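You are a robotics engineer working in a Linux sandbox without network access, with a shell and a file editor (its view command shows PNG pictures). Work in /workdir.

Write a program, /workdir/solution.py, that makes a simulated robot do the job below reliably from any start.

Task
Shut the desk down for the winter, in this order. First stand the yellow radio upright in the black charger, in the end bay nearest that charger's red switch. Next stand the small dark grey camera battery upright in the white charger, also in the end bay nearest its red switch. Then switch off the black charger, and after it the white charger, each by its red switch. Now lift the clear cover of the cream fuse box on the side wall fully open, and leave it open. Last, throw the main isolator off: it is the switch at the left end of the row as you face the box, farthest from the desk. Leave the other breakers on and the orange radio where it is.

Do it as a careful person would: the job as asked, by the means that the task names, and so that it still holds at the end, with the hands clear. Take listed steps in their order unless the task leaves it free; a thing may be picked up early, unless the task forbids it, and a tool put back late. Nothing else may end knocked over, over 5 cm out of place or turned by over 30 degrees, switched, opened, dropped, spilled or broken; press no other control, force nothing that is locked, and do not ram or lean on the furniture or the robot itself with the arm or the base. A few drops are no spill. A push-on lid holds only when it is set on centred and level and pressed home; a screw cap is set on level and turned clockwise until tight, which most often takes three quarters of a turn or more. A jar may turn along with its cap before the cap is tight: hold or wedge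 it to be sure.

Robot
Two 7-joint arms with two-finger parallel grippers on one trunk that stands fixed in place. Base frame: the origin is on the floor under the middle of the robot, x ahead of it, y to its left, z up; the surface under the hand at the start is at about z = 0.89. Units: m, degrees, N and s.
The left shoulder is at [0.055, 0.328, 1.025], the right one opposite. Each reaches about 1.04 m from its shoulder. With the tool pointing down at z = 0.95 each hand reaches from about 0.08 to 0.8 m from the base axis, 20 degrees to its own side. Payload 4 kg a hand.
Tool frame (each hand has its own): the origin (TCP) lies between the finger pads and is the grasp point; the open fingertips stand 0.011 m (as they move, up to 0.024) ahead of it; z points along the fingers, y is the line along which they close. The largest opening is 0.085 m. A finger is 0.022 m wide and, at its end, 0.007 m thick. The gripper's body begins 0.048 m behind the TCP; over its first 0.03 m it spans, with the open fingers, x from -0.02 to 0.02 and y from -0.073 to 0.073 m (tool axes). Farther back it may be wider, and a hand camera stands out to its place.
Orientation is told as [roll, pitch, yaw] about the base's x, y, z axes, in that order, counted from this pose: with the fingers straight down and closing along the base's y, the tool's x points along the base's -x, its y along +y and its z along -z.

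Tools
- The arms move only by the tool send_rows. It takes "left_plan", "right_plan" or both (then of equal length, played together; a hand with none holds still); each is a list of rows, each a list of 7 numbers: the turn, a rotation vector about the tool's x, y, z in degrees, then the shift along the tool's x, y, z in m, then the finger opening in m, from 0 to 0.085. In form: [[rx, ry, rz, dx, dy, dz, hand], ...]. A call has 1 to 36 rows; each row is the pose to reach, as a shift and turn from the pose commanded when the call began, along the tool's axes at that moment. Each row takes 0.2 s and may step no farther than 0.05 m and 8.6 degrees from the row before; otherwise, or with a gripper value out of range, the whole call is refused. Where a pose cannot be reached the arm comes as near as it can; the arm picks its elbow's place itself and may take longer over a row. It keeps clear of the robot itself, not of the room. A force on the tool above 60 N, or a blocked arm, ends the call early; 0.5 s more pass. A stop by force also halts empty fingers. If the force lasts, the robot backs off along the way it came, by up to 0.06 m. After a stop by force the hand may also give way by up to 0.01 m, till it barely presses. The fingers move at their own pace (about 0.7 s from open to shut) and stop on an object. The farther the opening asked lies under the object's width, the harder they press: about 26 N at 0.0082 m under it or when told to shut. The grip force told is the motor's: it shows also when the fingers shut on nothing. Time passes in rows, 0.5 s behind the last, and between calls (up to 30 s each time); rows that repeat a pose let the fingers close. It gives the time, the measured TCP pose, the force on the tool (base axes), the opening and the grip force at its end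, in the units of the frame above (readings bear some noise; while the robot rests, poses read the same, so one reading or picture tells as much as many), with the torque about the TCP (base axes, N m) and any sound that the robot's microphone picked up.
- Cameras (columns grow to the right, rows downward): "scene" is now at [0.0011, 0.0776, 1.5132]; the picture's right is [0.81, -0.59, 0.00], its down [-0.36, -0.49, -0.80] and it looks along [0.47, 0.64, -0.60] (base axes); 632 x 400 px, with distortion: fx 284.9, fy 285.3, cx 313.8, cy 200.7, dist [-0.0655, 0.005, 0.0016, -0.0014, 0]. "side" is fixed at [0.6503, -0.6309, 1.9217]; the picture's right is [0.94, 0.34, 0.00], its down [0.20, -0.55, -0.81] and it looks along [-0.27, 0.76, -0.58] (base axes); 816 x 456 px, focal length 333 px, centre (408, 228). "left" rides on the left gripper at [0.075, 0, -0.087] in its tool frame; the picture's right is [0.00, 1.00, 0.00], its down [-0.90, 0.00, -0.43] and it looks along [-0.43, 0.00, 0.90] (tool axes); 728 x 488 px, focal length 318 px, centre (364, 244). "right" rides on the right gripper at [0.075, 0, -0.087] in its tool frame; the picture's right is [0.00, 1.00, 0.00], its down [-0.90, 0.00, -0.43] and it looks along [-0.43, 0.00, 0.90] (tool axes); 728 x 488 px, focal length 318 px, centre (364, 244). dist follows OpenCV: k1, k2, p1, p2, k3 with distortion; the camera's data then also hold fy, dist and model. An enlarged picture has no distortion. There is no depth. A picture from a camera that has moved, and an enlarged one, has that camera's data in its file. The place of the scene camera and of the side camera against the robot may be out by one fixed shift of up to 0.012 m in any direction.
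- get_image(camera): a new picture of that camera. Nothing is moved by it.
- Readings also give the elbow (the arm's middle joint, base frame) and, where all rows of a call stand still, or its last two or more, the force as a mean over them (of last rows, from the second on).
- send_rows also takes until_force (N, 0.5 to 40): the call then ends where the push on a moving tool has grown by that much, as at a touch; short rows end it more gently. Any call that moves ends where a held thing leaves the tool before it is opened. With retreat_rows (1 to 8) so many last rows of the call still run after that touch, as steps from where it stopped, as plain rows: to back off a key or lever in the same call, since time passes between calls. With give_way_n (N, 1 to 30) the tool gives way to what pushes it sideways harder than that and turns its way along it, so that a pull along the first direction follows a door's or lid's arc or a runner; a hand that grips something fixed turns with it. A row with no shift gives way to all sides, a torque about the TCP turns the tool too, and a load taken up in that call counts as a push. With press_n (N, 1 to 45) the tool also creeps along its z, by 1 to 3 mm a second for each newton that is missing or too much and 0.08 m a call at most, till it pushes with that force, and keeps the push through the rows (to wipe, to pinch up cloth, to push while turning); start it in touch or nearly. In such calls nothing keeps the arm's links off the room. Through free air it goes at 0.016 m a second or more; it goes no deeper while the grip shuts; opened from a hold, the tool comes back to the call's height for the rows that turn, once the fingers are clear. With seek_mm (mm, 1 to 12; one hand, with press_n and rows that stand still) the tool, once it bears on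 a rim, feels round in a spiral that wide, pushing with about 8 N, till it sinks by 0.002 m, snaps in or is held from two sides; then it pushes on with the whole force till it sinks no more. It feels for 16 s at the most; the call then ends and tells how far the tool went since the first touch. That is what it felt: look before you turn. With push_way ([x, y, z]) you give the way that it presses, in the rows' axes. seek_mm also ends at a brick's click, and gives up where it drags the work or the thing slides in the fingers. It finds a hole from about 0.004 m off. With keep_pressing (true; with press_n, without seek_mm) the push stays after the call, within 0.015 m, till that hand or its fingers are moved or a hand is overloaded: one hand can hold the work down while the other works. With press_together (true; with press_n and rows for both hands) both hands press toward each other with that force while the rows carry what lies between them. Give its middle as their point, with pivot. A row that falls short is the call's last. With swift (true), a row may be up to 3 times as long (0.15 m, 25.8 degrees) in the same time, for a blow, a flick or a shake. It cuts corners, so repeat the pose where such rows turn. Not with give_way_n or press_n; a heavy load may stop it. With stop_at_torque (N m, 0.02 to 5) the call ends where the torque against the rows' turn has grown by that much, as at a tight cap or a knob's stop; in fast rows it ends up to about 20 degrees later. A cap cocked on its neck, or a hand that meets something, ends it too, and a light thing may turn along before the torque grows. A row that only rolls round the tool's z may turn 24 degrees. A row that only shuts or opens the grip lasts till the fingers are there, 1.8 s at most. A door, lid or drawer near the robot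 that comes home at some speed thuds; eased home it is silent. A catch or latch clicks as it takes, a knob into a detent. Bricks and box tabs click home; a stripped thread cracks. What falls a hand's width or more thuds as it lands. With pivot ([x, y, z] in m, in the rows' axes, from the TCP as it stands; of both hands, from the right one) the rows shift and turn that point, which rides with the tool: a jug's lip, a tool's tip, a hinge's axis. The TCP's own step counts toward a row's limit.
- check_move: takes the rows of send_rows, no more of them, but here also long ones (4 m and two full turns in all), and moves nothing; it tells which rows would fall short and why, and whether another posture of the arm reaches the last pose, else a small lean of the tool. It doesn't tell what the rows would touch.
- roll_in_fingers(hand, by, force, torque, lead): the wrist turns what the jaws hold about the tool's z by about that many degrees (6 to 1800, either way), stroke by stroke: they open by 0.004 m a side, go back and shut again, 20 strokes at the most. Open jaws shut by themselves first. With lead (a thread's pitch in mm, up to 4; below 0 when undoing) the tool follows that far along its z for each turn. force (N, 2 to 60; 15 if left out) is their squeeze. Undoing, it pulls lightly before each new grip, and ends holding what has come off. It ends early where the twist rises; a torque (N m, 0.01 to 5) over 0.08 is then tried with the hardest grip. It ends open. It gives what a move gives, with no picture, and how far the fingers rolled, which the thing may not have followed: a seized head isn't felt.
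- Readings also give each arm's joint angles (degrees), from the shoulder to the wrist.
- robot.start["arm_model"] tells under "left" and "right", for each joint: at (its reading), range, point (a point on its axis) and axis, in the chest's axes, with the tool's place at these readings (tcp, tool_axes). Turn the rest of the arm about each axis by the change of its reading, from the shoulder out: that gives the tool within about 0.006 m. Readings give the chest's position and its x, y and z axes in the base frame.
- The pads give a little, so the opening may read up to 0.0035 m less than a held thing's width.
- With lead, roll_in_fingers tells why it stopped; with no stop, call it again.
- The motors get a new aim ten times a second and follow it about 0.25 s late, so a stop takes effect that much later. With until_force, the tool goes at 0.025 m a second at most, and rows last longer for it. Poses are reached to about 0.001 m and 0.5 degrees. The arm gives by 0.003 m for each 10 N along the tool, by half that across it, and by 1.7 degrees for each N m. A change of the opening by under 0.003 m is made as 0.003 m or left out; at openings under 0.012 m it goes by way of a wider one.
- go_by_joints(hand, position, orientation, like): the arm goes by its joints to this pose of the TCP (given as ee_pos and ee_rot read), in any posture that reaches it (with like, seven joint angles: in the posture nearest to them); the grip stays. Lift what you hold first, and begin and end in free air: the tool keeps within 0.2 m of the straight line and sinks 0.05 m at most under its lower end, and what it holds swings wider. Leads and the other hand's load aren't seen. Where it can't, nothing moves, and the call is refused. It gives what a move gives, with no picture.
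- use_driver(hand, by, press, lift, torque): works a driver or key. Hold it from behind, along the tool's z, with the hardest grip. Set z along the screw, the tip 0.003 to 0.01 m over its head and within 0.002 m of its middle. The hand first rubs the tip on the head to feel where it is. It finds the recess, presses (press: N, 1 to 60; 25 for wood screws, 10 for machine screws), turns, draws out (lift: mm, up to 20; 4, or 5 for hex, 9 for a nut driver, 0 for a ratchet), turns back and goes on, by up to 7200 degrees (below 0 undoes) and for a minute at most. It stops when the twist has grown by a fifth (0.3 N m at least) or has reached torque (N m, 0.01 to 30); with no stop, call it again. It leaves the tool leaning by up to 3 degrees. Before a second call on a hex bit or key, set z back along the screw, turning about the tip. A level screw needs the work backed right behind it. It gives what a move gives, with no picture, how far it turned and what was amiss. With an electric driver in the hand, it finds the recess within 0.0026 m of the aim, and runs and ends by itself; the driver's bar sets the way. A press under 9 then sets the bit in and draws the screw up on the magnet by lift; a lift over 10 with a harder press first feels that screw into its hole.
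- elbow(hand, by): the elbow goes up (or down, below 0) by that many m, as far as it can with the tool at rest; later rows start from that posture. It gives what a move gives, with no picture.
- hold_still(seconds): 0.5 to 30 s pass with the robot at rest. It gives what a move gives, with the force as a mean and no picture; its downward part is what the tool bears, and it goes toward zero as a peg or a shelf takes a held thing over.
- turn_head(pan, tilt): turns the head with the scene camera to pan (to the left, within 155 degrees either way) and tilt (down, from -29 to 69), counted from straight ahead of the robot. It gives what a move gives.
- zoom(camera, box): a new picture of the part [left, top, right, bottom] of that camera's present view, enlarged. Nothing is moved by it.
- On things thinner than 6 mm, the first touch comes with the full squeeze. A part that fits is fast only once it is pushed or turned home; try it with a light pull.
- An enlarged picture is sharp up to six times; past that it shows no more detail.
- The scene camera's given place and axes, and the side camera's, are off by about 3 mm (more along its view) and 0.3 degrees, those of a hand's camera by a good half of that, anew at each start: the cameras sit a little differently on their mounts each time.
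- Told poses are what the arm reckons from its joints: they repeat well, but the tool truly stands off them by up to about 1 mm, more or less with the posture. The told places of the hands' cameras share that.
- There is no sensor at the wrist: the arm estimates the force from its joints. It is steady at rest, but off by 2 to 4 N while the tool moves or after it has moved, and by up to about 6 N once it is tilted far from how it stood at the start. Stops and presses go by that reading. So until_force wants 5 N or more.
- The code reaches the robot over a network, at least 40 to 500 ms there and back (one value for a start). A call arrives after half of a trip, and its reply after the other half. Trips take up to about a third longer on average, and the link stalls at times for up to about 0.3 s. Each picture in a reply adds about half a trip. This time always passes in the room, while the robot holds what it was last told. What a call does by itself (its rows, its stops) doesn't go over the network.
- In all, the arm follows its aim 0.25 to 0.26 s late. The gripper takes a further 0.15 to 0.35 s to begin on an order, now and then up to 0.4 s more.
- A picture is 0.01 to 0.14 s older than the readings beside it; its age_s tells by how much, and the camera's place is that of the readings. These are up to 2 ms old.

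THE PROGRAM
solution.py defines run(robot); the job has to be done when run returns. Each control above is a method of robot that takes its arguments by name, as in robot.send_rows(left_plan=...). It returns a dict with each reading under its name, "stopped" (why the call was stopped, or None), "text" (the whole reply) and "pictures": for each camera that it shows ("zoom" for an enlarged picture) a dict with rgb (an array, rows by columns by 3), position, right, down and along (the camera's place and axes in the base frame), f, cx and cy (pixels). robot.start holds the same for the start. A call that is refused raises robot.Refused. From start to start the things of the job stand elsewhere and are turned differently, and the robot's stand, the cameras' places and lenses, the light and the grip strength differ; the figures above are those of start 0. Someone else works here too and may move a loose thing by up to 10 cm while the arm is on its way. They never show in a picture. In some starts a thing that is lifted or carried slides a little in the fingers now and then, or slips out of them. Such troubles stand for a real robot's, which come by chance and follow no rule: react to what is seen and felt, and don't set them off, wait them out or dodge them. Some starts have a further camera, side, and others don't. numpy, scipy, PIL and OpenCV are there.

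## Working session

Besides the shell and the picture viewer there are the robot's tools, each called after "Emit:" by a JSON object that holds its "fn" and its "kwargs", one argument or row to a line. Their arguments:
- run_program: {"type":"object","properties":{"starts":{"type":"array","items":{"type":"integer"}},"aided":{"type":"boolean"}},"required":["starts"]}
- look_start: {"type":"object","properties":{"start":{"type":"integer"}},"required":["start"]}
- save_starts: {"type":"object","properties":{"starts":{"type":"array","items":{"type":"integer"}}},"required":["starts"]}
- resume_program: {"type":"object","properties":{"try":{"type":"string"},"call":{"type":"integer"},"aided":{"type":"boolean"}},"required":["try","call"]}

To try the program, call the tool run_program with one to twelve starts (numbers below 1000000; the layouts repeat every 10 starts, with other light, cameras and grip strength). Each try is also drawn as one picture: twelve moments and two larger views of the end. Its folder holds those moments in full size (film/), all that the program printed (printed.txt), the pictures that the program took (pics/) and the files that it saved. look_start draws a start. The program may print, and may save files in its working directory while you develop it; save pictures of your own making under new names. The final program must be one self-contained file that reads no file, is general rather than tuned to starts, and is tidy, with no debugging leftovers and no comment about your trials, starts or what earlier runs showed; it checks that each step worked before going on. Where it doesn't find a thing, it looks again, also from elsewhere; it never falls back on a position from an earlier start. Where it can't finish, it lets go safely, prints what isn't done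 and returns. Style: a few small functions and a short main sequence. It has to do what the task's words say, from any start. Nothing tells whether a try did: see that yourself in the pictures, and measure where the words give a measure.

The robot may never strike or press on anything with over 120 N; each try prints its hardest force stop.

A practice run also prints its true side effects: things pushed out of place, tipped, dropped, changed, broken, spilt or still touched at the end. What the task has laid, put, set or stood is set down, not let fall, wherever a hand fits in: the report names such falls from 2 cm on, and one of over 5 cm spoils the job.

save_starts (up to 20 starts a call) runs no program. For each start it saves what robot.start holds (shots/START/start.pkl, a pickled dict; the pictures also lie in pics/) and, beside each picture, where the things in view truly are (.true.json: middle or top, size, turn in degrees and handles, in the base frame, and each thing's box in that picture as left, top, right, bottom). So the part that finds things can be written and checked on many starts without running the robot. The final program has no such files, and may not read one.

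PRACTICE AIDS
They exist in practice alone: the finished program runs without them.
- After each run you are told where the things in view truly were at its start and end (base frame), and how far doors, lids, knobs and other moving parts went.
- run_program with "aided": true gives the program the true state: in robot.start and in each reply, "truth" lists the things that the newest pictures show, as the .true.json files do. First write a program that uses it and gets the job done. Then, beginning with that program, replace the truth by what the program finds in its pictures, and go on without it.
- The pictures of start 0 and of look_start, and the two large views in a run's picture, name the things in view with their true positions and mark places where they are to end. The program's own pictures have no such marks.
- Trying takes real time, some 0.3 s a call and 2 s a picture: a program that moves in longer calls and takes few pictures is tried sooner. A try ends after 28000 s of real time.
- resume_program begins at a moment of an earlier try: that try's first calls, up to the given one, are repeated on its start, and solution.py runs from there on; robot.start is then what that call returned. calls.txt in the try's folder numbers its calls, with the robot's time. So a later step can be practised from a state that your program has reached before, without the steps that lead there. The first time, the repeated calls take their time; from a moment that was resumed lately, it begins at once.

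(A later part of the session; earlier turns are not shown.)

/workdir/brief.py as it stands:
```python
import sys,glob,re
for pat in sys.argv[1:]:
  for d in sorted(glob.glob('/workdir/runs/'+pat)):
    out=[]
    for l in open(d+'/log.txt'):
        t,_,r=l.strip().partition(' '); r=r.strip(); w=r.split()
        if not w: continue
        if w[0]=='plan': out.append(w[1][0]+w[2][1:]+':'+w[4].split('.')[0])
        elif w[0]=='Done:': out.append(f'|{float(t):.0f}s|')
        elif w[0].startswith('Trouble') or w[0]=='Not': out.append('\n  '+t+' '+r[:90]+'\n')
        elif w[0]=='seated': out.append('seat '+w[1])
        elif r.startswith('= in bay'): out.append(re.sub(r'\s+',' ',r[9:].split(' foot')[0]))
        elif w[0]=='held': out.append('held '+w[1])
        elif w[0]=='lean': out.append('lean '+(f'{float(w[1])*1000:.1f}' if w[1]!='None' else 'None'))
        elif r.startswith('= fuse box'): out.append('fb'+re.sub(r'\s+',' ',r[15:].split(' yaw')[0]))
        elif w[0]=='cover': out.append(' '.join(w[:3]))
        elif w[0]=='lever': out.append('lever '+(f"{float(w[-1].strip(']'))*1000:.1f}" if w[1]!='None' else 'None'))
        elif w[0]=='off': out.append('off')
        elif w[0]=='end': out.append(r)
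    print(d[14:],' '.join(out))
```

Emit:
{"fn": "run_program", "kwargs": {
  "starts": [111,121,114,117,119,120],
  "aided": true
}}

```text
start 111: the program ran to its end; ended at 365 s after 128 calls; force stops 0; side effects: none; picture: runs/024_start111/film.png
truly, at the start (base frame, m): beach radio middle [0.677, -0.077, 0.982], turned -16.0 degrees; radio charger slot four top [0.948, -0.393, 0.915], turned -135.0 degrees; camera battery middle [0.635, -0.236, 0.911], turned -87.0 degrees; camera battery charger slot four top [0.689, -0.651, 0.915], turned -135.0 degrees; camera battery charger switch middle [0.64, -0.617, 0.922], turned to 50.0 degrees (shut 0.0, open 50.0); fuse box cover middle [0.796, 0.301, 1.407], turned to -0.0 degrees (shut 0.0, open 100.0); fuse box main breaker middle [0.725, 0.394, 1.431], turned to 28.0 degrees (shut -28.0, open 28.0); lesson card middle [0.366, -0.479, 0.89], turned -131.0 degrees; rubber stamp middle [0.239, -0.663, 0.929], turned -135.0 degrees; lantern switch middle [0.395, -0.727, 0.911], turned to -0.0 degrees (shut 0.0, open 50.0)
truly, at the end (base frame, m): beach radio middle [0.947, -0.391, 1.007], turned -136.0 degrees; radio charger slot four top [0.947, -0.391, 0.915], turned -135.0 degrees; camera battery middle [0.687, -0.648, 0.936], turned -135.0 degrees; camera battery charger slot four top [0.688, -0.65, 0.915], turned -135.0 degrees; camera battery charger switch middle [0.632, -0.609, 0.922], turned to -0.0 degrees (shut 0.0, open 50.0); fuse box cover middle [0.781, 0.286, 1.521], turned to 100.0 degrees (shut 0.0, open 100.0); fuse box main breaker middle [0.725, 0.394, 1.414], turned to -28.0 degrees (shut -28.0, open 28.0); fuse box lights breaker middle [0.746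, 0.379, 1.429], turned to 28.0 degrees (shut -28.0, open 28.0); fuse box sockets breaker middle [0.759, 0.366, 1.429], turned to 28.0 degrees (shut -28.0, open 28.0); fuse box oven breaker middle [0.874, 0.251, 1.429], turned to 28.0 degrees (shut -28.0, open 28.0); rubber stamp middle [0.239, -0.663, 0.929], turned -135.0 degrees; small pot for sun cream middle [0.218, -0.826, 0.923], turned 16.0 degrees; lantern crank middle [0.448, -0.793, 1.061], turned to 0.0 degrees (shut 0.0, open 360.0); brass token middle [0.065, -0.871, 0.895], turned -136.0 degrees; lesson card middle [0.366, -0.479, 0.89], turned -131.0 degrees; lantern switch middle [0.395, -0.727, 0.911], turned to -0.0 degrees (shut 0.0, open 50.0)
truly, parts that move: camera battery charger switch turns from 0 (shut) to 50 (open) degrees: 50 at the start, -0 to 50 on the way, -0 at the end; fuse box cover turns from 0 (shut) to 100 (open) degrees: -0 at the start, -0 to 100 on the way, 100 at the end; fuse box main breaker turns from -28 (shut) to 28 (open) degrees: 28 at the start, -28 to 28 on the way, -28 at the end; lantern switch turns from 0 (shut) to 50 (open) degrees: -0 at the start, -0 to -0 on the way, -0 at the end; lantern crank turns from 0 (shut) to 360 (open) degrees: 0 at the start, 0 to 0 on the way, 0 at the end; radio charger switch turns from 0 (shut) to 50 (open) degrees: 50 at the start, -0 to 50 on the way, -0 at the end; first aid cabinet door turns from 0 (shut) to 105 (open) degrees: 0 at the start, 0 to 0 on the way, 0 at the end; keys drawer of the desk slides from 0 (shut) to 420 (open) mm: 0 at the start, 0 to 0 on the way, 0 at the end

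start 121: the program ran to its end; ended at 591 s after 345 calls; force stops 0; side effects: none; picture: runs/024_start121/film.png
truly, at the start (base frame, m): beach radio middle [0.677, -0.077, 0.982], turned -16.0 degrees; radio charger slot four top [0.948, -0.393, 0.915], turned -135.0 degrees; camera battery middle [0.635, -0.236, 0.911], turned -87.0 degrees; camera battery charger slot four top [0.689, -0.651, 0.915], turned -135.0 degrees; camera battery charger switch middle [0.64, -0.617, 0.922], turned to 50.0 degrees (shut 0.0, open 50.0); fuse box cover middle [0.796, 0.301, 1.407], turned to -0.0 degrees (shut 0.0, open 100.0); fuse box main breaker middle [0.725, 0.394, 1.431], turned to 28.0 degrees (shut -28.0, open 28.0); lesson card middle [0.366, -0.479, 0.89], turned -131.0 degrees; rubber stamp middle [0.239, -0.663, 0.929], turned -135.0 degrees; lantern switch middle [0.395, -0.727, 0.911], turned to -0.0 degrees (shut 0.0, open 50.0)
truly, at the end (base frame, m): beach radio middle [0.848, -0.341, 0.982], turned -131.0 degrees; radio charger slot four top [0.948, -0.393, 0.915], turned -135.0 degrees; camera battery middle [0.635, -0.236, 0.911], turned -87.0 degrees; camera battery charger slot four top [0.689, -0.651, 0.915], turned -135.0 degrees; camera battery charger switch middle [0.64, -0.617, 0.922], turned to 50.0 degrees (shut 0.0, open 50.0); fuse box cover middle [0.796, 0.301, 1.407], turned to -0.0 degrees (shut 0.0, open 100.0); fuse box main breaker middle [0.725, 0.394, 1.431], turned to 28.0 degrees (shut -28.0, open 28.0); rubber stamp middle [0.239, -0.663, 0.929], turned -135.0 degrees; small pot for sun cream middle [0.218, -0.826, 0.923], turned 16.0 degrees; lantern crank middle [0.448, -0.793, 1.061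], turned to 0.0 degrees (shut 0.0, open 360.0); brass token middle [0.065, -0.871, 0.895], turned -136.0 degrees; lesson card middle [0.366, -0.479, 0.89], turned -131.0 degrees; lantern switch middle [0.395, -0.727, 0.911], turned to -0.0 degrees (shut 0.0, open 50.0); brass token middle [0.04, -0.897, 0.895], turned -134.0 degrees
truly, parts that move: camera battery charger switch turns from 0 (shut) to 50 (open) degrees: 50 at the start, 50 to 50 on the way, 50 at the end; fuse box cover turns from 0 (shut) to 100 (open) degrees: -0 at the start, -0 to -0 on the way, -0 at the end; fuse box main breaker turns from -28 (shut) to 28 (open) degrees: 28 at the start, 28 to 28 on the way, 28 at the end; lantern switch turns from 0 (shut) to 50 (open) degrees: -0 at the start, -0 to -0 on the way, -0 at the end; lantern crank turns from 0 (shut) to 360 (open) degrees: 0 at the start, 0 to 0 on the way, 0 at the end; radio charger switch turns from 0 (shut) to 50 (open) degrees: 50 at the start, 50 to 50 on the way, 50 at the end; keys drawer of the desk slides from 0 (shut) to 420 (open) mm: 0 at the start, 0 to 0 on the way, 0 at the end; first aid cabinet door turns from 0 (shut) to 105 (open) degrees: 0 at the start, 0 to 0 on the way, 0 at the end
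Trouble: stopped in row 17 (right hand): the held thing left the tool; the commanded pose is now the measured one.
Trouble: the black charger is nowhere to be seen.
Trouble: the black charger is nowhere to be seen.
Trouble: the black charger is nowhere to be seen.
Trouble: the black charger is nowhere to be seen.
Trouble: the black charger is nowhere to be seen.
Not done: stand the yellow radio in the black charger.
Not done: stand the battery in the white charger.
Not done: switch off the black charger.
Not done: switch off the white charger.
Not done: open the fuse box.
Not done: throw the main isolator off.

start 114: the program ran to its end; ended at 433 s after 186 calls; force stops 0; side effects: none; picture: runs/024_start114/film.png
truly, at the start (base frame, m): beach radio middle [0.467, 0.261, 0.982], turned -116.0 degrees; radio charger slot four top [0.698, 0.443, 0.915], turned -90.0 degrees; camera battery middle [0.517, 0.3, 0.911], turned -92.0 degrees; camera battery charger slot four top [0.698, 0.077, 0.915], turned -90.0 degrees; radio charger switch middle [0.639, 0.42, 0.922], turned to 50.0 degrees (shut 0.0, open 50.0); camera battery charger switch middle [0.639, 0.066, 0.922], turned to 50.0 degrees (shut 0.0, open 50.0); fuse box cover middle [0.1, 0.825, 1.407], turned to -0.0 degrees (shut 0.0, open 100.0); fuse box main breaker middle [-0.016, 0.841, 1.431], turned to 28.0 degrees (shut -28.0, open 28.0); rubber stamp middle [0.388, -0.25, 0.929], turned -90.0 degrees; small pot for sun cream middle [0.488, -0.38, 0.923], turned 61.0 degrees; beach radio middle [0.478, 0.52, 0.982], turned -95.0 degrees; brass token middle [0.412, -0.52, 0.895], turned -91.0 degrees; brass token middle [0.449, -0.52, 0.895], turned -88.0 degrees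; brass token middle [0.485, -0.52, 0.895], turned -94.0 degrees; brass token middle [0.413, -0.556, 0.895], turned -89.0 degrees; brass token middle [0.449, -0.556, 0.895], turned -87.0 degrees
truly, at the end (base frame, m): beach radio middle [0.696, 0.444, 1.007], turned -91.0 degrees; radio charger slot four top [0.696, 0.442, 0.915], turned -90.0 degrees; camera battery middle [0.691, 0.076, 0.936], turned -91.0 degrees; camera battery charger slot four top [0.693, 0.076, 0.915], turned -91.0 degrees; radio charger switch middle [0.627, 0.42, 0.922], turned to -0.0 degrees (shut 0.0, open 50.0); camera battery charger switch middle [0.624, 0.066, 0.922], turned to -0.0 degrees (shut 0.0, open 50.0); fuse box cover middle [0.1, 0.805, 1.521], turned to 100.0 degrees (shut 0.0, open 100.0); fuse box main breaker middle [-0.016, 0.841, 1.414], turned to -28.0 degrees (shut -28.0, open 28.0); fuse box lights breaker middle [0.01, 0.846, 1.429], turned to 28.0 degrees (shut -28.0, open 28.0); fuse box sockets breaker middle [0.028, 0.846, 1.429], turned to 28.0 degrees (shut -28.0, open 28.0); fuse box oven breaker middle [0.19, 0.846, 1.429], turned to 28.0 degrees (shut -28.0, open 28.0); brass token middle [0.413, -0.592, 0.895], turned -88.0 degrees; coin middle [0.412, -0.64, 0.895], turned -90.0 degrees; brass token middle [0.413, -0.556, 0.895], turned -89.0 degrees; brass token middle [0.412, -0.52, 0.895], turned -91.0 degrees; brass token middle [0.45, -0.592, 0.895], turned -94.0 degrees
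truly, parts that move: radio charger switch turns from 0 (shut) to 50 (open) degrees: 50 at the start, -0 to 50 on the way, -0 at the end; camera battery charger switch turns from 0 (shut) to 50 (open) degrees: 50 at the start, -0 to 50 on the way, -0 at the end; fuse box cover turns from 0 (shut) to 100 (open) degrees: -0 at the start, -0 to 100 on the way, 100 at the end; fuse box main breaker turns from -28 (shut) to 28 (open) degrees: 28 at the start, -28 to 28 on the way, -28 at the end; fuse box sockets breaker turns from -28 (shut) to 28 (open) degrees: 28 at the start, 28 to 28 on the way, 28 at the end; fuse box lights breaker turns from -28 (shut) to 28 (open) degrees: 28 at the start, 28 to 28 on the way, 28 at the end; first aid cabinet door turns from 0 (shut) to 105 (open) degrees: 0 at the start, 0 to 0 on the way, 0 at the end; keys drawer of the desk slides from 0 (shut) to 420 (open) mm: 0 at the start, 0 to 0 on the way, 0 at the end

start 117: the program ran to its end; ended at 326 s after 119 calls; force stops 0; side effects: none; picture: runs/024_start117/film.png
truly, at the start (base frame, m): beach radio middle [0.54, -0.271, 0.982], turned 83.0 degrees; radio charger slot four top [0.877, -0.464, 0.915], turned -135.0 degrees; camera battery middle [0.479, -0.433, 0.911], turned -62.0 degrees; camera battery charger slot four top [0.619, -0.722, 0.915], turned -135.0 degrees; radio charger switch middle [0.819, -0.437, 0.922], turned to 50.0 degrees (shut 0.0, open 50.0); camera battery charger switch middle [0.569, -0.688, 0.922], turned to 50.0 degrees (shut 0.0, open 50.0); fuse box cover middle [0.725, 0.23, 1.407], turned to -0.0 degrees (shut 0.0, open 100.0); fuse box main breaker middle [0.654, 0.323, 1.431], turned to 28.0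 degrees (shut -28.0, open 28.0); lesson card middle [0.296, -0.55, 0.89], turned -131.0 degrees; fuse box lights breaker middle [0.676, 0.308, 1.429], turned to 28.0 degrees (shut -28.0, open 28.0); fuse box sockets breaker middle [0.688, 0.295, 1.429], turned to 28.0 degrees (shut -28.0, open 28.0); beach radio middle [0.776, -0.253, 0.982], turned -140.0 degrees
truly, at the end (base frame, m): beach radio middle [0.877, -0.464, 1.007], turned 44.0 degrees; radio charger slot four top [0.876, -0.463, 0.915], turned -135.0 degrees; camera battery middle [0.618, -0.719, 0.936], turned 44.0 degrees; camera battery charger slot four top [0.616, -0.72, 0.915], turned -136.0 degrees; radio charger switch middle [0.812, -0.43, 0.922], turned to -0.0 degrees (shut 0.0, open 50.0); camera battery charger switch middle [0.56, -0.679, 0.922], turned to -0.0 degrees (shut 0.0, open 50.0); fuse box cover middle [0.71, 0.215, 1.521], turned to 100.0 degrees (shut 0.0, open 100.0); fuse box main breaker middle [0.654, 0.323, 1.414], turned to -28.0 degrees (shut -28.0, open 28.0); fuse box lights breaker middle [0.676, 0.308, 1.429], turned to 28.0 degrees (shut -28.0, open 28.0); fuse box sockets breaker middle [0.688, 0.295, 1.429], turned to 28.0 degrees (shut -28.0, open 28.0); fuse box oven breaker middle [0.803, 0.181, 1.429], turned to 28.0 degrees (shut -28.0, open 28.0); rubber stamp middle [0.168, -0.734, 0.929], turned -135.0 degrees; lesson card middle [0.296, -0.55, 0.89], turned -131.0 degrees; lantern crank middle [0.378, -0.864, 1.061], turned to 0.0 degrees (shut 0.0, open 360.0); lantern switch middle [0.324, -0.798, 0.911], turned to -0.0 degrees (shut 0.0, open 50.0); small pot for sun cream middle [0.147, -0.897, 0.923], turned 16.0 degrees
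truly, parts that move: radio charger switch turns from 0 (shut) to 50 (open) degrees: 50 at the start, -0 to 50 on the way, -0 at the end; camera battery charger switch turns from 0 (shut) to 50 (open) degrees: 50 at the start, -0 to 50 on the way, -0 at the end; fuse box cover turns from 0 (shut) to 100 (open) degrees: -0 at the start, -0 to 100 on the way, 100 at the end; fuse box main breaker turns from -28 (shut) to 28 (open) degrees: 28 at the start, -28 to 28 on the way, -28 at the end; fuse box lights breaker turns from -28 (shut) to 28 (open) degrees: 28 at the start, 28 to 28 on the way, 28 at the end; fuse box sockets breaker turns from -28 (shut) to 28 (open) degrees: 28 at the start, 28 to 28 on the way, 28 at the end; lantern switch turns from 0 (shut) to 50 (open) degrees: -0 at the start, -0 to -0 on the way, -0 at the end; lantern crank turns from 0 (shut) to 360 (open) degrees: 0 at the start, 0 to 0 on the way, 0 at the end

start 119: the program ran to its end; ended at 323 s after 139 calls; force stops 0; side effects: none; picture: runs/024_start119/film.png
truly, at the start (base frame, m): beach radio middle [0.622, -0.229, 0.982], turned 44.0 degrees; radio charger slot four top [0.877, -0.464, 0.915], turned -135.0 degrees; camera battery middle [0.414, -0.57, 0.911], turned 130.0 degrees; camera battery charger slot four top [0.619, -0.722, 0.915], turned -135.0 degrees; radio charger switch middle [0.819, -0.437, 0.922], turned to 50.0 degrees (shut 0.0, open 50.0); camera battery charger switch middle [0.569, -0.688, 0.922], turned to 50.0 degrees (shut 0.0, open 50.0); fuse box cover middle [0.725, 0.23, 1.407], turned to -0.0 degrees (shut 0.0, open 100.0); fuse box main breaker middle [0.654, 0.323, 1.431], turned to 28.0 degrees (shut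 -28.0, open 28.0); lesson card middle [0.296, -0.55, 0.89], turned -131.0 degrees; fuse box lights breaker middle [0.676, 0.308, 1.429], turned to 28.0 degrees (shut -28.0, open 28.0); fuse box sockets breaker middle [0.688, 0.295, 1.429], turned to 28.0 degrees (shut -28.0, open 28.0); beach radio middle [0.776, -0.253, 0.982], turned -140.0 degrees
truly, at the end (base frame, m): beach radio middle [0.875, -0.462, 1.007], turned 44.0 degrees; radio charger slot four top [0.874, -0.462, 0.915], turned -136.0 degrees; camera battery middle [0.616, -0.72, 0.936], turned -135.0 degrees; camera battery charger slot four top [0.616, -0.72, 0.915], turned -136.0 degrees; radio charger switch middle [0.81, -0.428, 0.922], turned to -0.0 degrees (shut 0.0, open 50.0); camera battery charger switch middle [0.56, -0.679, 0.922], turned to -0.0 degrees (shut 0.0, open 50.0); fuse box cover middle [0.71, 0.215, 1.521], turned to 100.0 degrees (shut 0.0, open 100.0); fuse box main breaker middle [0.654, 0.323, 1.414], turned to -28.0 degrees (shut -28.0, open 28.0); fuse box lights breaker middle [0.676, 0.308, 1.429], turned to 28.0 degrees (shut -28.0, open 28.0); fuse box sockets breaker middle [0.688, 0.295, 1.429], turned to 28.0 degrees (shut -28.0, open 28.0); fuse box oven breaker middle [0.803, 0.181, 1.429], turned to 28.0 degrees (shut -28.0, open 28.0); rubber stamp middle [0.168, -0.734, 0.929], turned -135.0 degrees; lesson card middle [0.296, -0.55, 0.89], turned -131.0 degrees; lantern crank middle [0.378, -0.864, 1.061], turned to 0.0 degrees (shut 0.0, open 360.0); lantern switch middle [0.324, -0.798, 0.911], turned to -0.0 degrees (shut 0.0, open 50.0); small pot for sun cream middle [0.147, -0.897, 0.923], turned 16.0 degrees
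truly, parts that move: radio charger switch turns from 0 (shut) to 50 (open) degrees: 50 at the start, -0 to 50 on the way, -0 at the end; camera battery charger switch turns from 0 (shut) to 50 (open) degrees: 50 at the start, -0 to 50 on the way, -0 at the end; fuse box cover turns from 0 (shut) to 100 (open) degrees: -0 at the start, -0 to 100 on the way, 100 at the end; fuse box main breaker turns from -28 (shut) to 28 (open) degrees: 28 at the start, -28 to 28 on the way, -28 at the end; fuse box lights breaker turns from -28 (shut) to 28 (open) degrees: 28 at the start, 28 to 28 on the way, 28 at the end; fuse box sockets breaker turns from -28 (shut) to 28 (open) degrees: 28 at the start, 28 to 28 on the way, 28 at the end; lantern switch turns from 0 (shut) to 50 (open) degrees: -0 at the start, -0 to -0 on the way, -0 at the end; lantern crank turns from 0 (shut) to 360 (open) degrees: 0 at the start, 0 to 0 on the way, 0 at the end
Trouble: stopped in row 14 (right hand): the held thing left the tool; the commanded pose is now the measured one.

start 120: the program ran to its end; ended at 290 s after 106 calls; force stops 0; side effects: none; picture: runs/024_start120/film.png
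truly, at the start (base frame, m): beach radio middle [0.435, 0.308, 0.982], turned -131.0 degrees; radio charger slot four top [0.698, 0.443, 0.915], turned -90.0 degrees; camera battery middle [0.278, 0.19, 0.911], turned 109.0 degrees; camera battery charger slot four top [0.698, 0.077, 0.915], turned -90.0 degrees; radio charger switch middle [0.639, 0.42, 0.922], turned to 50.0 degrees (shut 0.0, open 50.0); camera battery charger switch middle [0.639, 0.066, 0.922], turned to 50.0 degrees (shut 0.0, open 50.0); fuse box cover middle [0.1, 0.825, 1.407], turned to -0.0 degrees (shut 0.0, open 100.0); fuse box main breaker middle [-0.016, 0.841, 1.431], turned to 28.0 degrees (shut -28.0, open 28.0); rubber stamp middle [0.388, -0.25, 0.929], turned -90.0 degrees; small pot for sun cream middle [0.488, -0.38, 0.923], turned 61.0 degrees; beach radio middle [0.478, 0.52, 0.982], turned -95.0 degrees; lantern crank middle [0.628, -0.194, 1.061], turned to 0.0 degrees (shut 0.0, open 360.0); brass token middle [0.412, -0.52, 0.895], turned -91.0 degrees; brass token middle [0.449, -0.52, 0.895], turned -88.0 degrees; lantern switch middle [0.543, -0.185, 0.911], turned to -0.0 degrees (shut 0.0, open 50.0); brass token middle [0.485, -0.52, 0.895], turned -94.0 degrees
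truly, at the end (base frame, m): beach radio middle [0.696, 0.442, 1.007], turned -91.0 degrees; radio charger slot four top [0.695, 0.442, 0.915], turned -90.0 degrees; camera battery middle [0.693, 0.077, 0.936], turned 89.0 degrees; camera battery charger slot four top [0.692, 0.075, 0.915], turned -91.0 degrees; radio charger switch middle [0.626, 0.42, 0.922], turned to -0.0 degrees (shut 0.0, open 50.0); fuse box cover middle [0.1, 0.805, 1.521], turned to 100.0 degrees (shut 0.0, open 100.0); fuse box main breaker middle [-0.016, 0.841, 1.414], turned to -28.0 degrees (shut -28.0, open 28.0); fuse box lights breaker middle [0.01, 0.846, 1.429], turned to 28.0 degrees (shut -28.0, open 28.0); fuse box sockets breaker middle [0.028, 0.846, 1.429], turned to 28.0 degrees (shut -28.0, open 28.0); fuse box oven breaker middle [0.19, 0.846, 1.429], turned to 28.0 degrees (shut -28.0, open 28.0); brass token middle [0.413, -0.592, 0.895], turned -88.0 degrees; coin middle [0.412, -0.64, 0.895], turned -90.0 degrees; brass token middle [0.413, -0.556, 0.895], turned -89.0 degrees; coin middle [0.412, -0.678, 0.895], turned -90.0 degrees; brass token middle [0.412, -0.52, 0.895], turned -91.0 degrees; brass token middle [0.45, -0.592, 0.895], turned -94.0 degrees
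truly, parts that move: radio charger switch turns from 0 (shut) to 50 (open) degrees: 50 at the start, -0 to 50 on the way, -0 at the end; camera battery charger switch turns from 0 (shut) to 50 (open) degrees: 50 at the start, -0 to 50 on the way, -0 at the end; fuse box cover turns from 0 (shut) to 100 (open) degrees: -0 at the start, -0 to 100 on the way, 100 at the end; fuse box main breaker turns from -28 (shut) to 28 (open) degrees: 28 at the start, -28 to 28 on the way, -28 at the end; lantern crank turns from 0 (shut) to 360 (open) degrees: 0 at the start, 0 to 0 on the way, 0 at the end; lantern switch turns from 0 (shut) to 50 (open) degrees: -0 at the start, -0 to -0 on the way, -0 at the end; fuse box sockets breaker turns from -28 (shut) to 28 (open) degrees: 28 at the start, 28 to 28 on the way, 28 at the end; fuse box lights breaker turns from -28 (shut) to 28 (open) degrees: 28 at the start, 28 to 28 on the way, 28 at the end
```

```bash
cd /workdir && python3 brief.py '024*' | cut -c1-900; sed -n 1,75p runs/024_start121/log.txt | cut -c1-170
```

```text
024_start111 l0:1 r0:2 |34s| r0:1 r0:1 r1:11 held 1.00 r0:7 held 0.93 seat -0.4 [0. 0.] yaw 0.0 tilt 0 r1:3 |152s| r0:2 r0:1 r0:1 r0:5 held 0.91 seat -1.6 [-1.4 1.4] yaw 0.0 tilt 1 r0:1 |222s| r1:3 lean 2.7 lean -5.9 |239s| r0:1 lean 3.2 lean -5.5 |252s| r0:2 r0:2 r0:1 r0:1 r0:1 fb[-0.7 -0.8 1.4] r0:1 r0:1 l0:1 fb[-3.8 1.5 2.1] l0:2 cover True 0.0036 |332s| fb[-3.8 1.5 2.1] l0:1 l0:0 fb[ 3.2 -1.1 1.5] l0:1 lever -0.7 lever -18.9 |364s| end real 863
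024_start114 l0:1 r0:2 l0:2 |45s| l0:1 l0:0 l0:1 off l1:9 held 0.92 l1:5 held 0.93 seat 17.2 [-1. -0.] yaw 3.0 tilt 1 held 0.93 seat 17.4 [-3. -0.] yaw 2.0 tilt 1 held 0.92 seat 17.0 [2. 1.] yaw 2.0 tilt 0 held 0.88 seat 17.6 [-2. -2.] yaw 2.0 tilt 1 held 0.90 seat 18.0 [-5. -2.] yaw 2.0 tilt 1 held 0.93 seat 17.6 [ 0. -3.] yaw 2.0 tilt 2 held 0.95 seat 17.3 [-3. 3.] yaw 1.0 tilt 2 held 0.93 seat 18.0 [-8. 1.9] yaw 1.0 tilt 2 held 0.93 seat -2.2 [-2. 2.] yaw 0.0 tilt 2 l0:2 |200s| l0:1 l0:1 l0:1 r2:8 off held 0.82 seat -1.8 [-2. 1.] yaw 0.0 tilt 0 r0:2 |280s| r0:1 off l0:2 lean 3.4 lean -6.0 |309s| l0:1 lean 3.5 lean -5.5 |331s| l0:1 l0:1 fb[ 1.7 -1.3 0.3] l0:0 l0:1 fb[ 1.5 -0.4 -0.6] l1:3 cover True 0.0023 |391s| fb[ 1.5 -0.4 -0.6] l0:2 l0:1 fb[ 3. -0.8 -0.9] l0:2 lever 0.6 lever -17.6 |433s| end real 1071
024_start117 l0:1 r0:2 |50s| r0:1 r0:1 r0:3 held 0.97 seat -1.0 [1.4 0. ] yaw -1.0 tilt 0 r0:2 |113s| r0:1 r0:0 r0:0 r0:5 held 0.94 seat 0.4 [-0.7 2.1] yaw 0.0 tilt 1 r0:1 |180s| r0:2 lean 3.2 lean -5.6 |196s| r0:1 lean 2.8 lean -5.4 |211s| r1:3 r0:2 off r0:2 fb[ 3.4 -0.5 1.3] r0:0 r0:1 l0:1 fb[0.3 0.4 0. ] l0:2 cover True 0.0028 |295s| fb[0.3 0.4 0. ] l0:1 l0:0 fb[ 3.6 -1.2 -0.3] l0:1 lever 0.3 lever -17.6 |326s| end real 753
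024_start119 l0:1 r0:2 |38s| r0:1 r0:1 r0:4 held 0.93 seat 0.1 [0. 0.] yaw 0.0 tilt 0 r0:2 |94s| r0:1 r0:0 r0:0 r0:5 
  139.4 Trouble: stopped in row 14 (right hand): the held thing left the tool; the commanded pose 
 r0:0 r0:1 r0:0 r0:0 r0:6 held 1.00 seat -0.4 [0. 0.] yaw 0.0 tilt 1 r0:1 |199s| r0:2 lean 3.0 lean -6.1 |212s| r0:1 lean 3.0 lean -5.8 |226s| r0:2 r0:2 r0:2 fb[ 1.3 -1. 0.3] r0:1 r0:1 l0:1 fb[ 3.6 -0. -0.3] l0:2 cover True 0.0027 |294s| fb[ 3.6 -0. -0.3] l0:1 l0:0 fb[ 3.1 2. -1. ] l0:1 lever -0.1 lever -18.4 |323s| end real 732
024_start120 l0:1 r0:2 |21s| l0:1 l0:1 l0:4 held 1.00 seat 1.6 [ 1. -0.] yaw 0.0 tilt 0 l0:3 |83s| l0:1 l0:1 l0:1 l0:5 held 0.99 seat 1.0 [0. 1.] yaw 0.0 tilt 0 l0:1 |156s| l0:2 lean 3.1 lean -5.8 |170s| l0:1 lean 3.0 lean -5.7 |184s| l0:1 l0:1 fb[-6.4 -3.3 1.6] l0:0 l0:1 fb[ 2.4 -4.6 1.1] l1:3 cover True 0.0050 |247s| fb[ 2.4 -4.6 1.1] l0:2 l0:1 fb[ 2.4 -3.5 -1.2] l0:2 lever 0.4 lever -18.2 |290s| end real 701
024_start121 l0:1 r0:2 |34s| r0:1 r0:1 l1:10 held 0.87 l0:1 r0:6 
  141.4 Trouble: stopped in row 17 (right hand): the held thing left the tool; the commanded pose 
 r0:1 r0:0 r0:0 r0:0 r0:1 r0:1 r0:0 r0:0 r0:0 r0:1 
  232.2 Trouble: the black charger is nowhere to be seen.
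 r0:1 r0:0 r0:0 r0:0 r0:1 r0:1 r0:0 r0:0 r0:0 r0:1 
  323.6 Trouble: the black charger is nowhere to be seen.
 r0:1 r0:1 r0:0 r0:0 r0:1 r0:1 r0:1 r0:0 r0:0 r0:1 
  412.8 Trouble: the black charger is nowhere to be seen.
 r0:1 r0:0 r0:0 r0:0 r0:1 r0:1 r0:1 r0:0 r0:0 r0:1 
  505.5 Trouble: the black charger is nowhere to be seen.
 r0:1 r0:0 r0:0 r0:0 r0:1 r0:1 r0:1 r0:0 r0:0 r0:1 
  591.2 Trouble: the black charger is nowhere to be seen.
 
  591.2 Not done: stand the yellow radio in the black charger.
 
  591.2 Not done: stand the battery in the white charger.
 
  591.2 Not done: switch off the black charger.
 
  591.2 Not done: switch off the white charger.
 
  591.2 Not done: open the fuse box.
 
  591.2 Not done: throw the main isolator off.
 end real 1379
   0.0    plan left e0 cost 1.7 own 0.0/0.0 of 8
   8.0    plan right e0 cost 2.2 own 0.0/0.0 of 8
  23.0    yellow radio: score 0.94 [0.6888 -0.0722 0.8900] yaw 167.6 tilt 0.0 [0.94, 0.91]
  23.0    battery: score 0.93 [0.6465 -0.2329 0.8900] yaw -88.2 tilt 0.0 [0.93, 0.91, 0.66, 0.61]
  31.7    black charger: 3 lamps, err 0.8 [1.0270 -0.3324 0.9157] yaw 45.2 tilt 0.0
  31.7    black charger: 4 lamps, err 1.7 [0.9678 -0.3920 0.9148] yaw 44.7 tilt 0.0
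  31.7    black charger: 3 lamps, err 1.6 [0.9073 -0.4517 0.9146] yaw 44.6 tilt 0.0
  31.7    black charger: 3 lamps, err 1.6 [1.0438 -0.2269 0.9146] yaw -135.4 tilt 0.0
  31.7    black charger: 4 lamps, err 1.7 [1.1037 -0.1668 0.9148] yaw -135.3 tilt 0.0
  31.7    black charger: 3 lamps, err 0.8 [1.1612 -0.1062 0.9157] yaw -134.8 tilt 0.0
  31.7    black charger: 3 lamps, err 0.8 [1.0271 -0.3324 0.9157] yaw 45.2 tilt 0.0
  31.7    black charger: 4 lamps, err 1.7 [0.9678 -0.3920 0.9148] yaw 44.7 tilt 0.0
  31.7    black charger: 4 lamps, err 1.7 [1.1037 -0.1668 0.9148] yaw -135.3 tilt 0.0
  31.7    black charger: 3 lamps, err 0.8 [1.1612 -0.1062 0.9157] yaw -134.8 tilt 0.0
  31.7    orange radio: score 0.96 [0.8635 -0.1805 0.8900] yaw 39.4 tilt 0.0 [0.96]
  33.6    black charger: 3 lamps, err 0.1 [1.0248 -0.3350 0.9151] yaw 45.0 tilt 0.0
  33.6    black charger: 3 lamps, err 0.1 [0.9647 -0.3951 0.9151] yaw 45.0 tilt 0.0
  33.6    white charger: 3 lamps, err 2.3 [0.7912 -0.4778 0.9150] yaw -135.0 tilt 0.0
  33.6    white charger: 3 lamps, err 2.3 [0.8351 -0.4339 0.9150] yaw -135.0 tilt 0.0
  33.6    white charger: 3 lamps, err 2.3 [0.7492 -0.6110 0.9150] yaw 45.1 tilt 0.0
  33.6    white charger: 3 lamps, err 2.3 [0.7054 -0.6549 0.9150] yaw 45.1 tilt 0.0
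  33.6 Done: find the chargers.
  35.0    yellow radio: score 0.93 [0.6888 -0.0758 0.8900] yaw 169.6 tilt 0.0 [0.93, 0.9, 0.9]
  35.0    orange radio: score 0.96 [0.8616 -0.1836 0.8900] yaw -139.9 tilt 0.0 [0.96, 0.96]
  35.0    battery: score 0.94 [0.6470 -0.2377 0.8900] yaw -87.9 tilt 0.0 [0.94, 0.93, 0.93, 0.73]
  35.0    plan right e0 cost 1.9 own 0.6/0.0 of 6
  49.0    black charger: 3 lamps, err 0.7 [0.9458 -0.3921 0.9176] yaw 45.1 tilt 0.0
  49.0    orange radio: score 0.76 [0.8481 -0.1811 0.8900] yaw -141.3 tilt 0.0 [0.76, 0.55]
  49.0       = black charger err [-1.8 -2.1  2.6] yaw 0.1 now 50.0
  49.0       = yellow radio err [  3.3 -11.4   0. ] yaw 5.6 tilt 0.0/0 foot 0.89
  49.0    plan right e0 cost 1.0 own 0.0/0.0 of 8
  55.7    waysides 6 7 10 99 6 99 7 99 8 7 7 99 7 7 6 9 99 9 99
  55.7    plan left e1 cost 10.2 own 7.5/6.6 of 370
  92.0    yellow radio: score 0.80 [0.6779 -0.0796 0.8900] yaw -16.1 tilt 0.0 [0.8, 0.79]
  92.0       = yellow radio err [-2.2 -1.6  0. ] yaw -0.1 tilt 0.0/0 foot 0.89
  93.8    yellow radio: score 0.85 [0.6783 -0.0774 0.8900] yaw 169.3 tilt 0.0 [0.85, 0.54]
  93.8       = yellow radio err [-0.1 -1.4  0. ] yaw 5.3 tilt 0.0/0 foot 0.89
 101.7       = yellow radio err [-0.5 -0.6  0.4] yaw -0.7 tilt 0.3/0 foot 0.945
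 101.7    held 0.87
 101.7       = yellow radio err [-0.8 -2.1  0.1] yaw -0.7 tilt 0.4/0 foot 0.945
 110.0    plan left e0 cost 1.3 own 0.0/0.0 of 8
 117.6    plan right e0 cost 6.2 own 4.0/4.0 of 12
 126.9    yellow radio: score 0.71 [0.6907 -0.1367 0.8900] yaw -94.5 tilt 0.0 [0.71, 0.7]
 126.9       = yellow radio err [-0.3  0.3  0. ] yaw 0.5 tilt 0.0/0 foot 0.89
 128.9    yellow radio: score 0.80 [0.6909 -0.1371 0.8900] yaw 85.0 tilt 0.0 [0.8, 0.8]
 128.9       = yellow radio err [-0.1 -0.1  0. ] yaw 0.0 tilt 0.0/0 foot 0.89
 141.4 Trouble: stopped in row 17 (right hand): the held thing left the tool; the commanded pose is now the measured one.
 141.4    plan right e0 cost 1.3 own 0.0/0.0 of 6
 146.7    black charger: 3 lamps, err 0.6 [1.0080 -0.3326 0.9163] yaw 44.9 tilt 0.0
 146.7    black charger: 3 lamps, err 0.6 [0.9478 -0.3926 0.9163] yaw 44.9 tilt 0.0
 146.7    black charger: 3 lamps, err 0.6 [1.0829 -0.1670 0.9163] yaw -135.1 tilt 0.0
 146.7    black charger: 3 lamps, err 0.6 [1.1431 -0.1069 0.9163] yaw -135.1 tilt 0.0
 146.7    black charger: 3 lamps, err 0.6 [1.0080 -0.3326 0.9163] yaw 44.9 tilt 0.0
 146.7    black charger: 3 lamps, err 0.6 [0.9478 -0.3926 0.9163] yaw 44.9 tilt 0.0
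 146.7    black charger: 3 lamps, err 0.6 [1.0829 -0.1670 0.9163] yaw -135.1 tilt 0.0
 146.7    black charger: 3 lamps, err 0.6 [1.1431 -0.1069 0.9163] yaw -135.1 tilt 0.0
 146.7    yellow radio: score 0.89 [0.8489 -0.3409 0.8900] yaw 46.3 tilt 0.0 [0.89, 0.61]
 146.7    orange radio: score 0.83 [0.8474 -0.1827 0.8900] yaw 35.6 tilt 0.0 [0.83, 0.8, 0.6, 0.41]
 146.7    plan right e0 cost 0.9 own 0.0/0.0 of 6
 151.6    battery: score 0.90 [0.6336 -0.2365 0.8900] yaw -90.7 tilt 0.0 [0.9, 0.9, 0.61, 0.6]
 151.6    plan right e0 cost 0.7 own 0.0/0.0 of 6
 156.0    black charger: 3 lamps, err 0.1 [1.0100 -0.3347 0.9152] yaw 45.0 tilt 0.0
 156.0    black charger: 3 lamps, err 0.1 [0.9499 -0.3948 0.9152] yaw 45.0 tilt 0.0
 156.0    black charger: 3 lamps, err 0.1 [1.0847 -0.1689 0.9152] yaw -135.0 tilt 0.0
 156.0    black charger: 3 lamps, err 0.1 [1.1448 -0.1088 0.9152] yaw -135.0 tilt 0.0
 156.0    black charger: 3 lamps, err 0.1 [1.0100 -0.3347 0.9152] yaw 45.0 tilt 0.0
 156.0    black charger: 3 lamps, err 0.1 [0.9500 -0.3948 0.9152] yaw 45.0 tilt 0.0
 156.0    black charger: 3 lamps, err 0.1 [1.0847 -0.1689 0.9152] yaw -135.0 tilt 0.0
 156.0    black charger: 3 lamps, err 0.1 [1.1448 -0.1088 0.9152] yaw -135.0 tilt 0.0
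 156.0    plan right e0 cost 0.6 own 0.0/0.0 of 6
 159.3    plan right e0 cost 1.0 own 0.0/0.0 of 8
 166.4    black charger: 3 lamps, err 0.1 [1.0248 -0.3351 0.9151] yaw 45.0 tilt 0.0
 166.4    black charger: 3 lamps, err 0.1 [0.9647 -0.3952 0.9151] yaw 45.0 tilt 0.0
 166.4    black charger: 3 lamps, err 0.1 [1.0994 -0.1693 0.9151] yaw -135.0 tilt 0.0
 166.4    black charger: 3 lamps, err 0.1 [1.1595 -0.1092 0.9151] yaw -135.0 tilt 0.0
```

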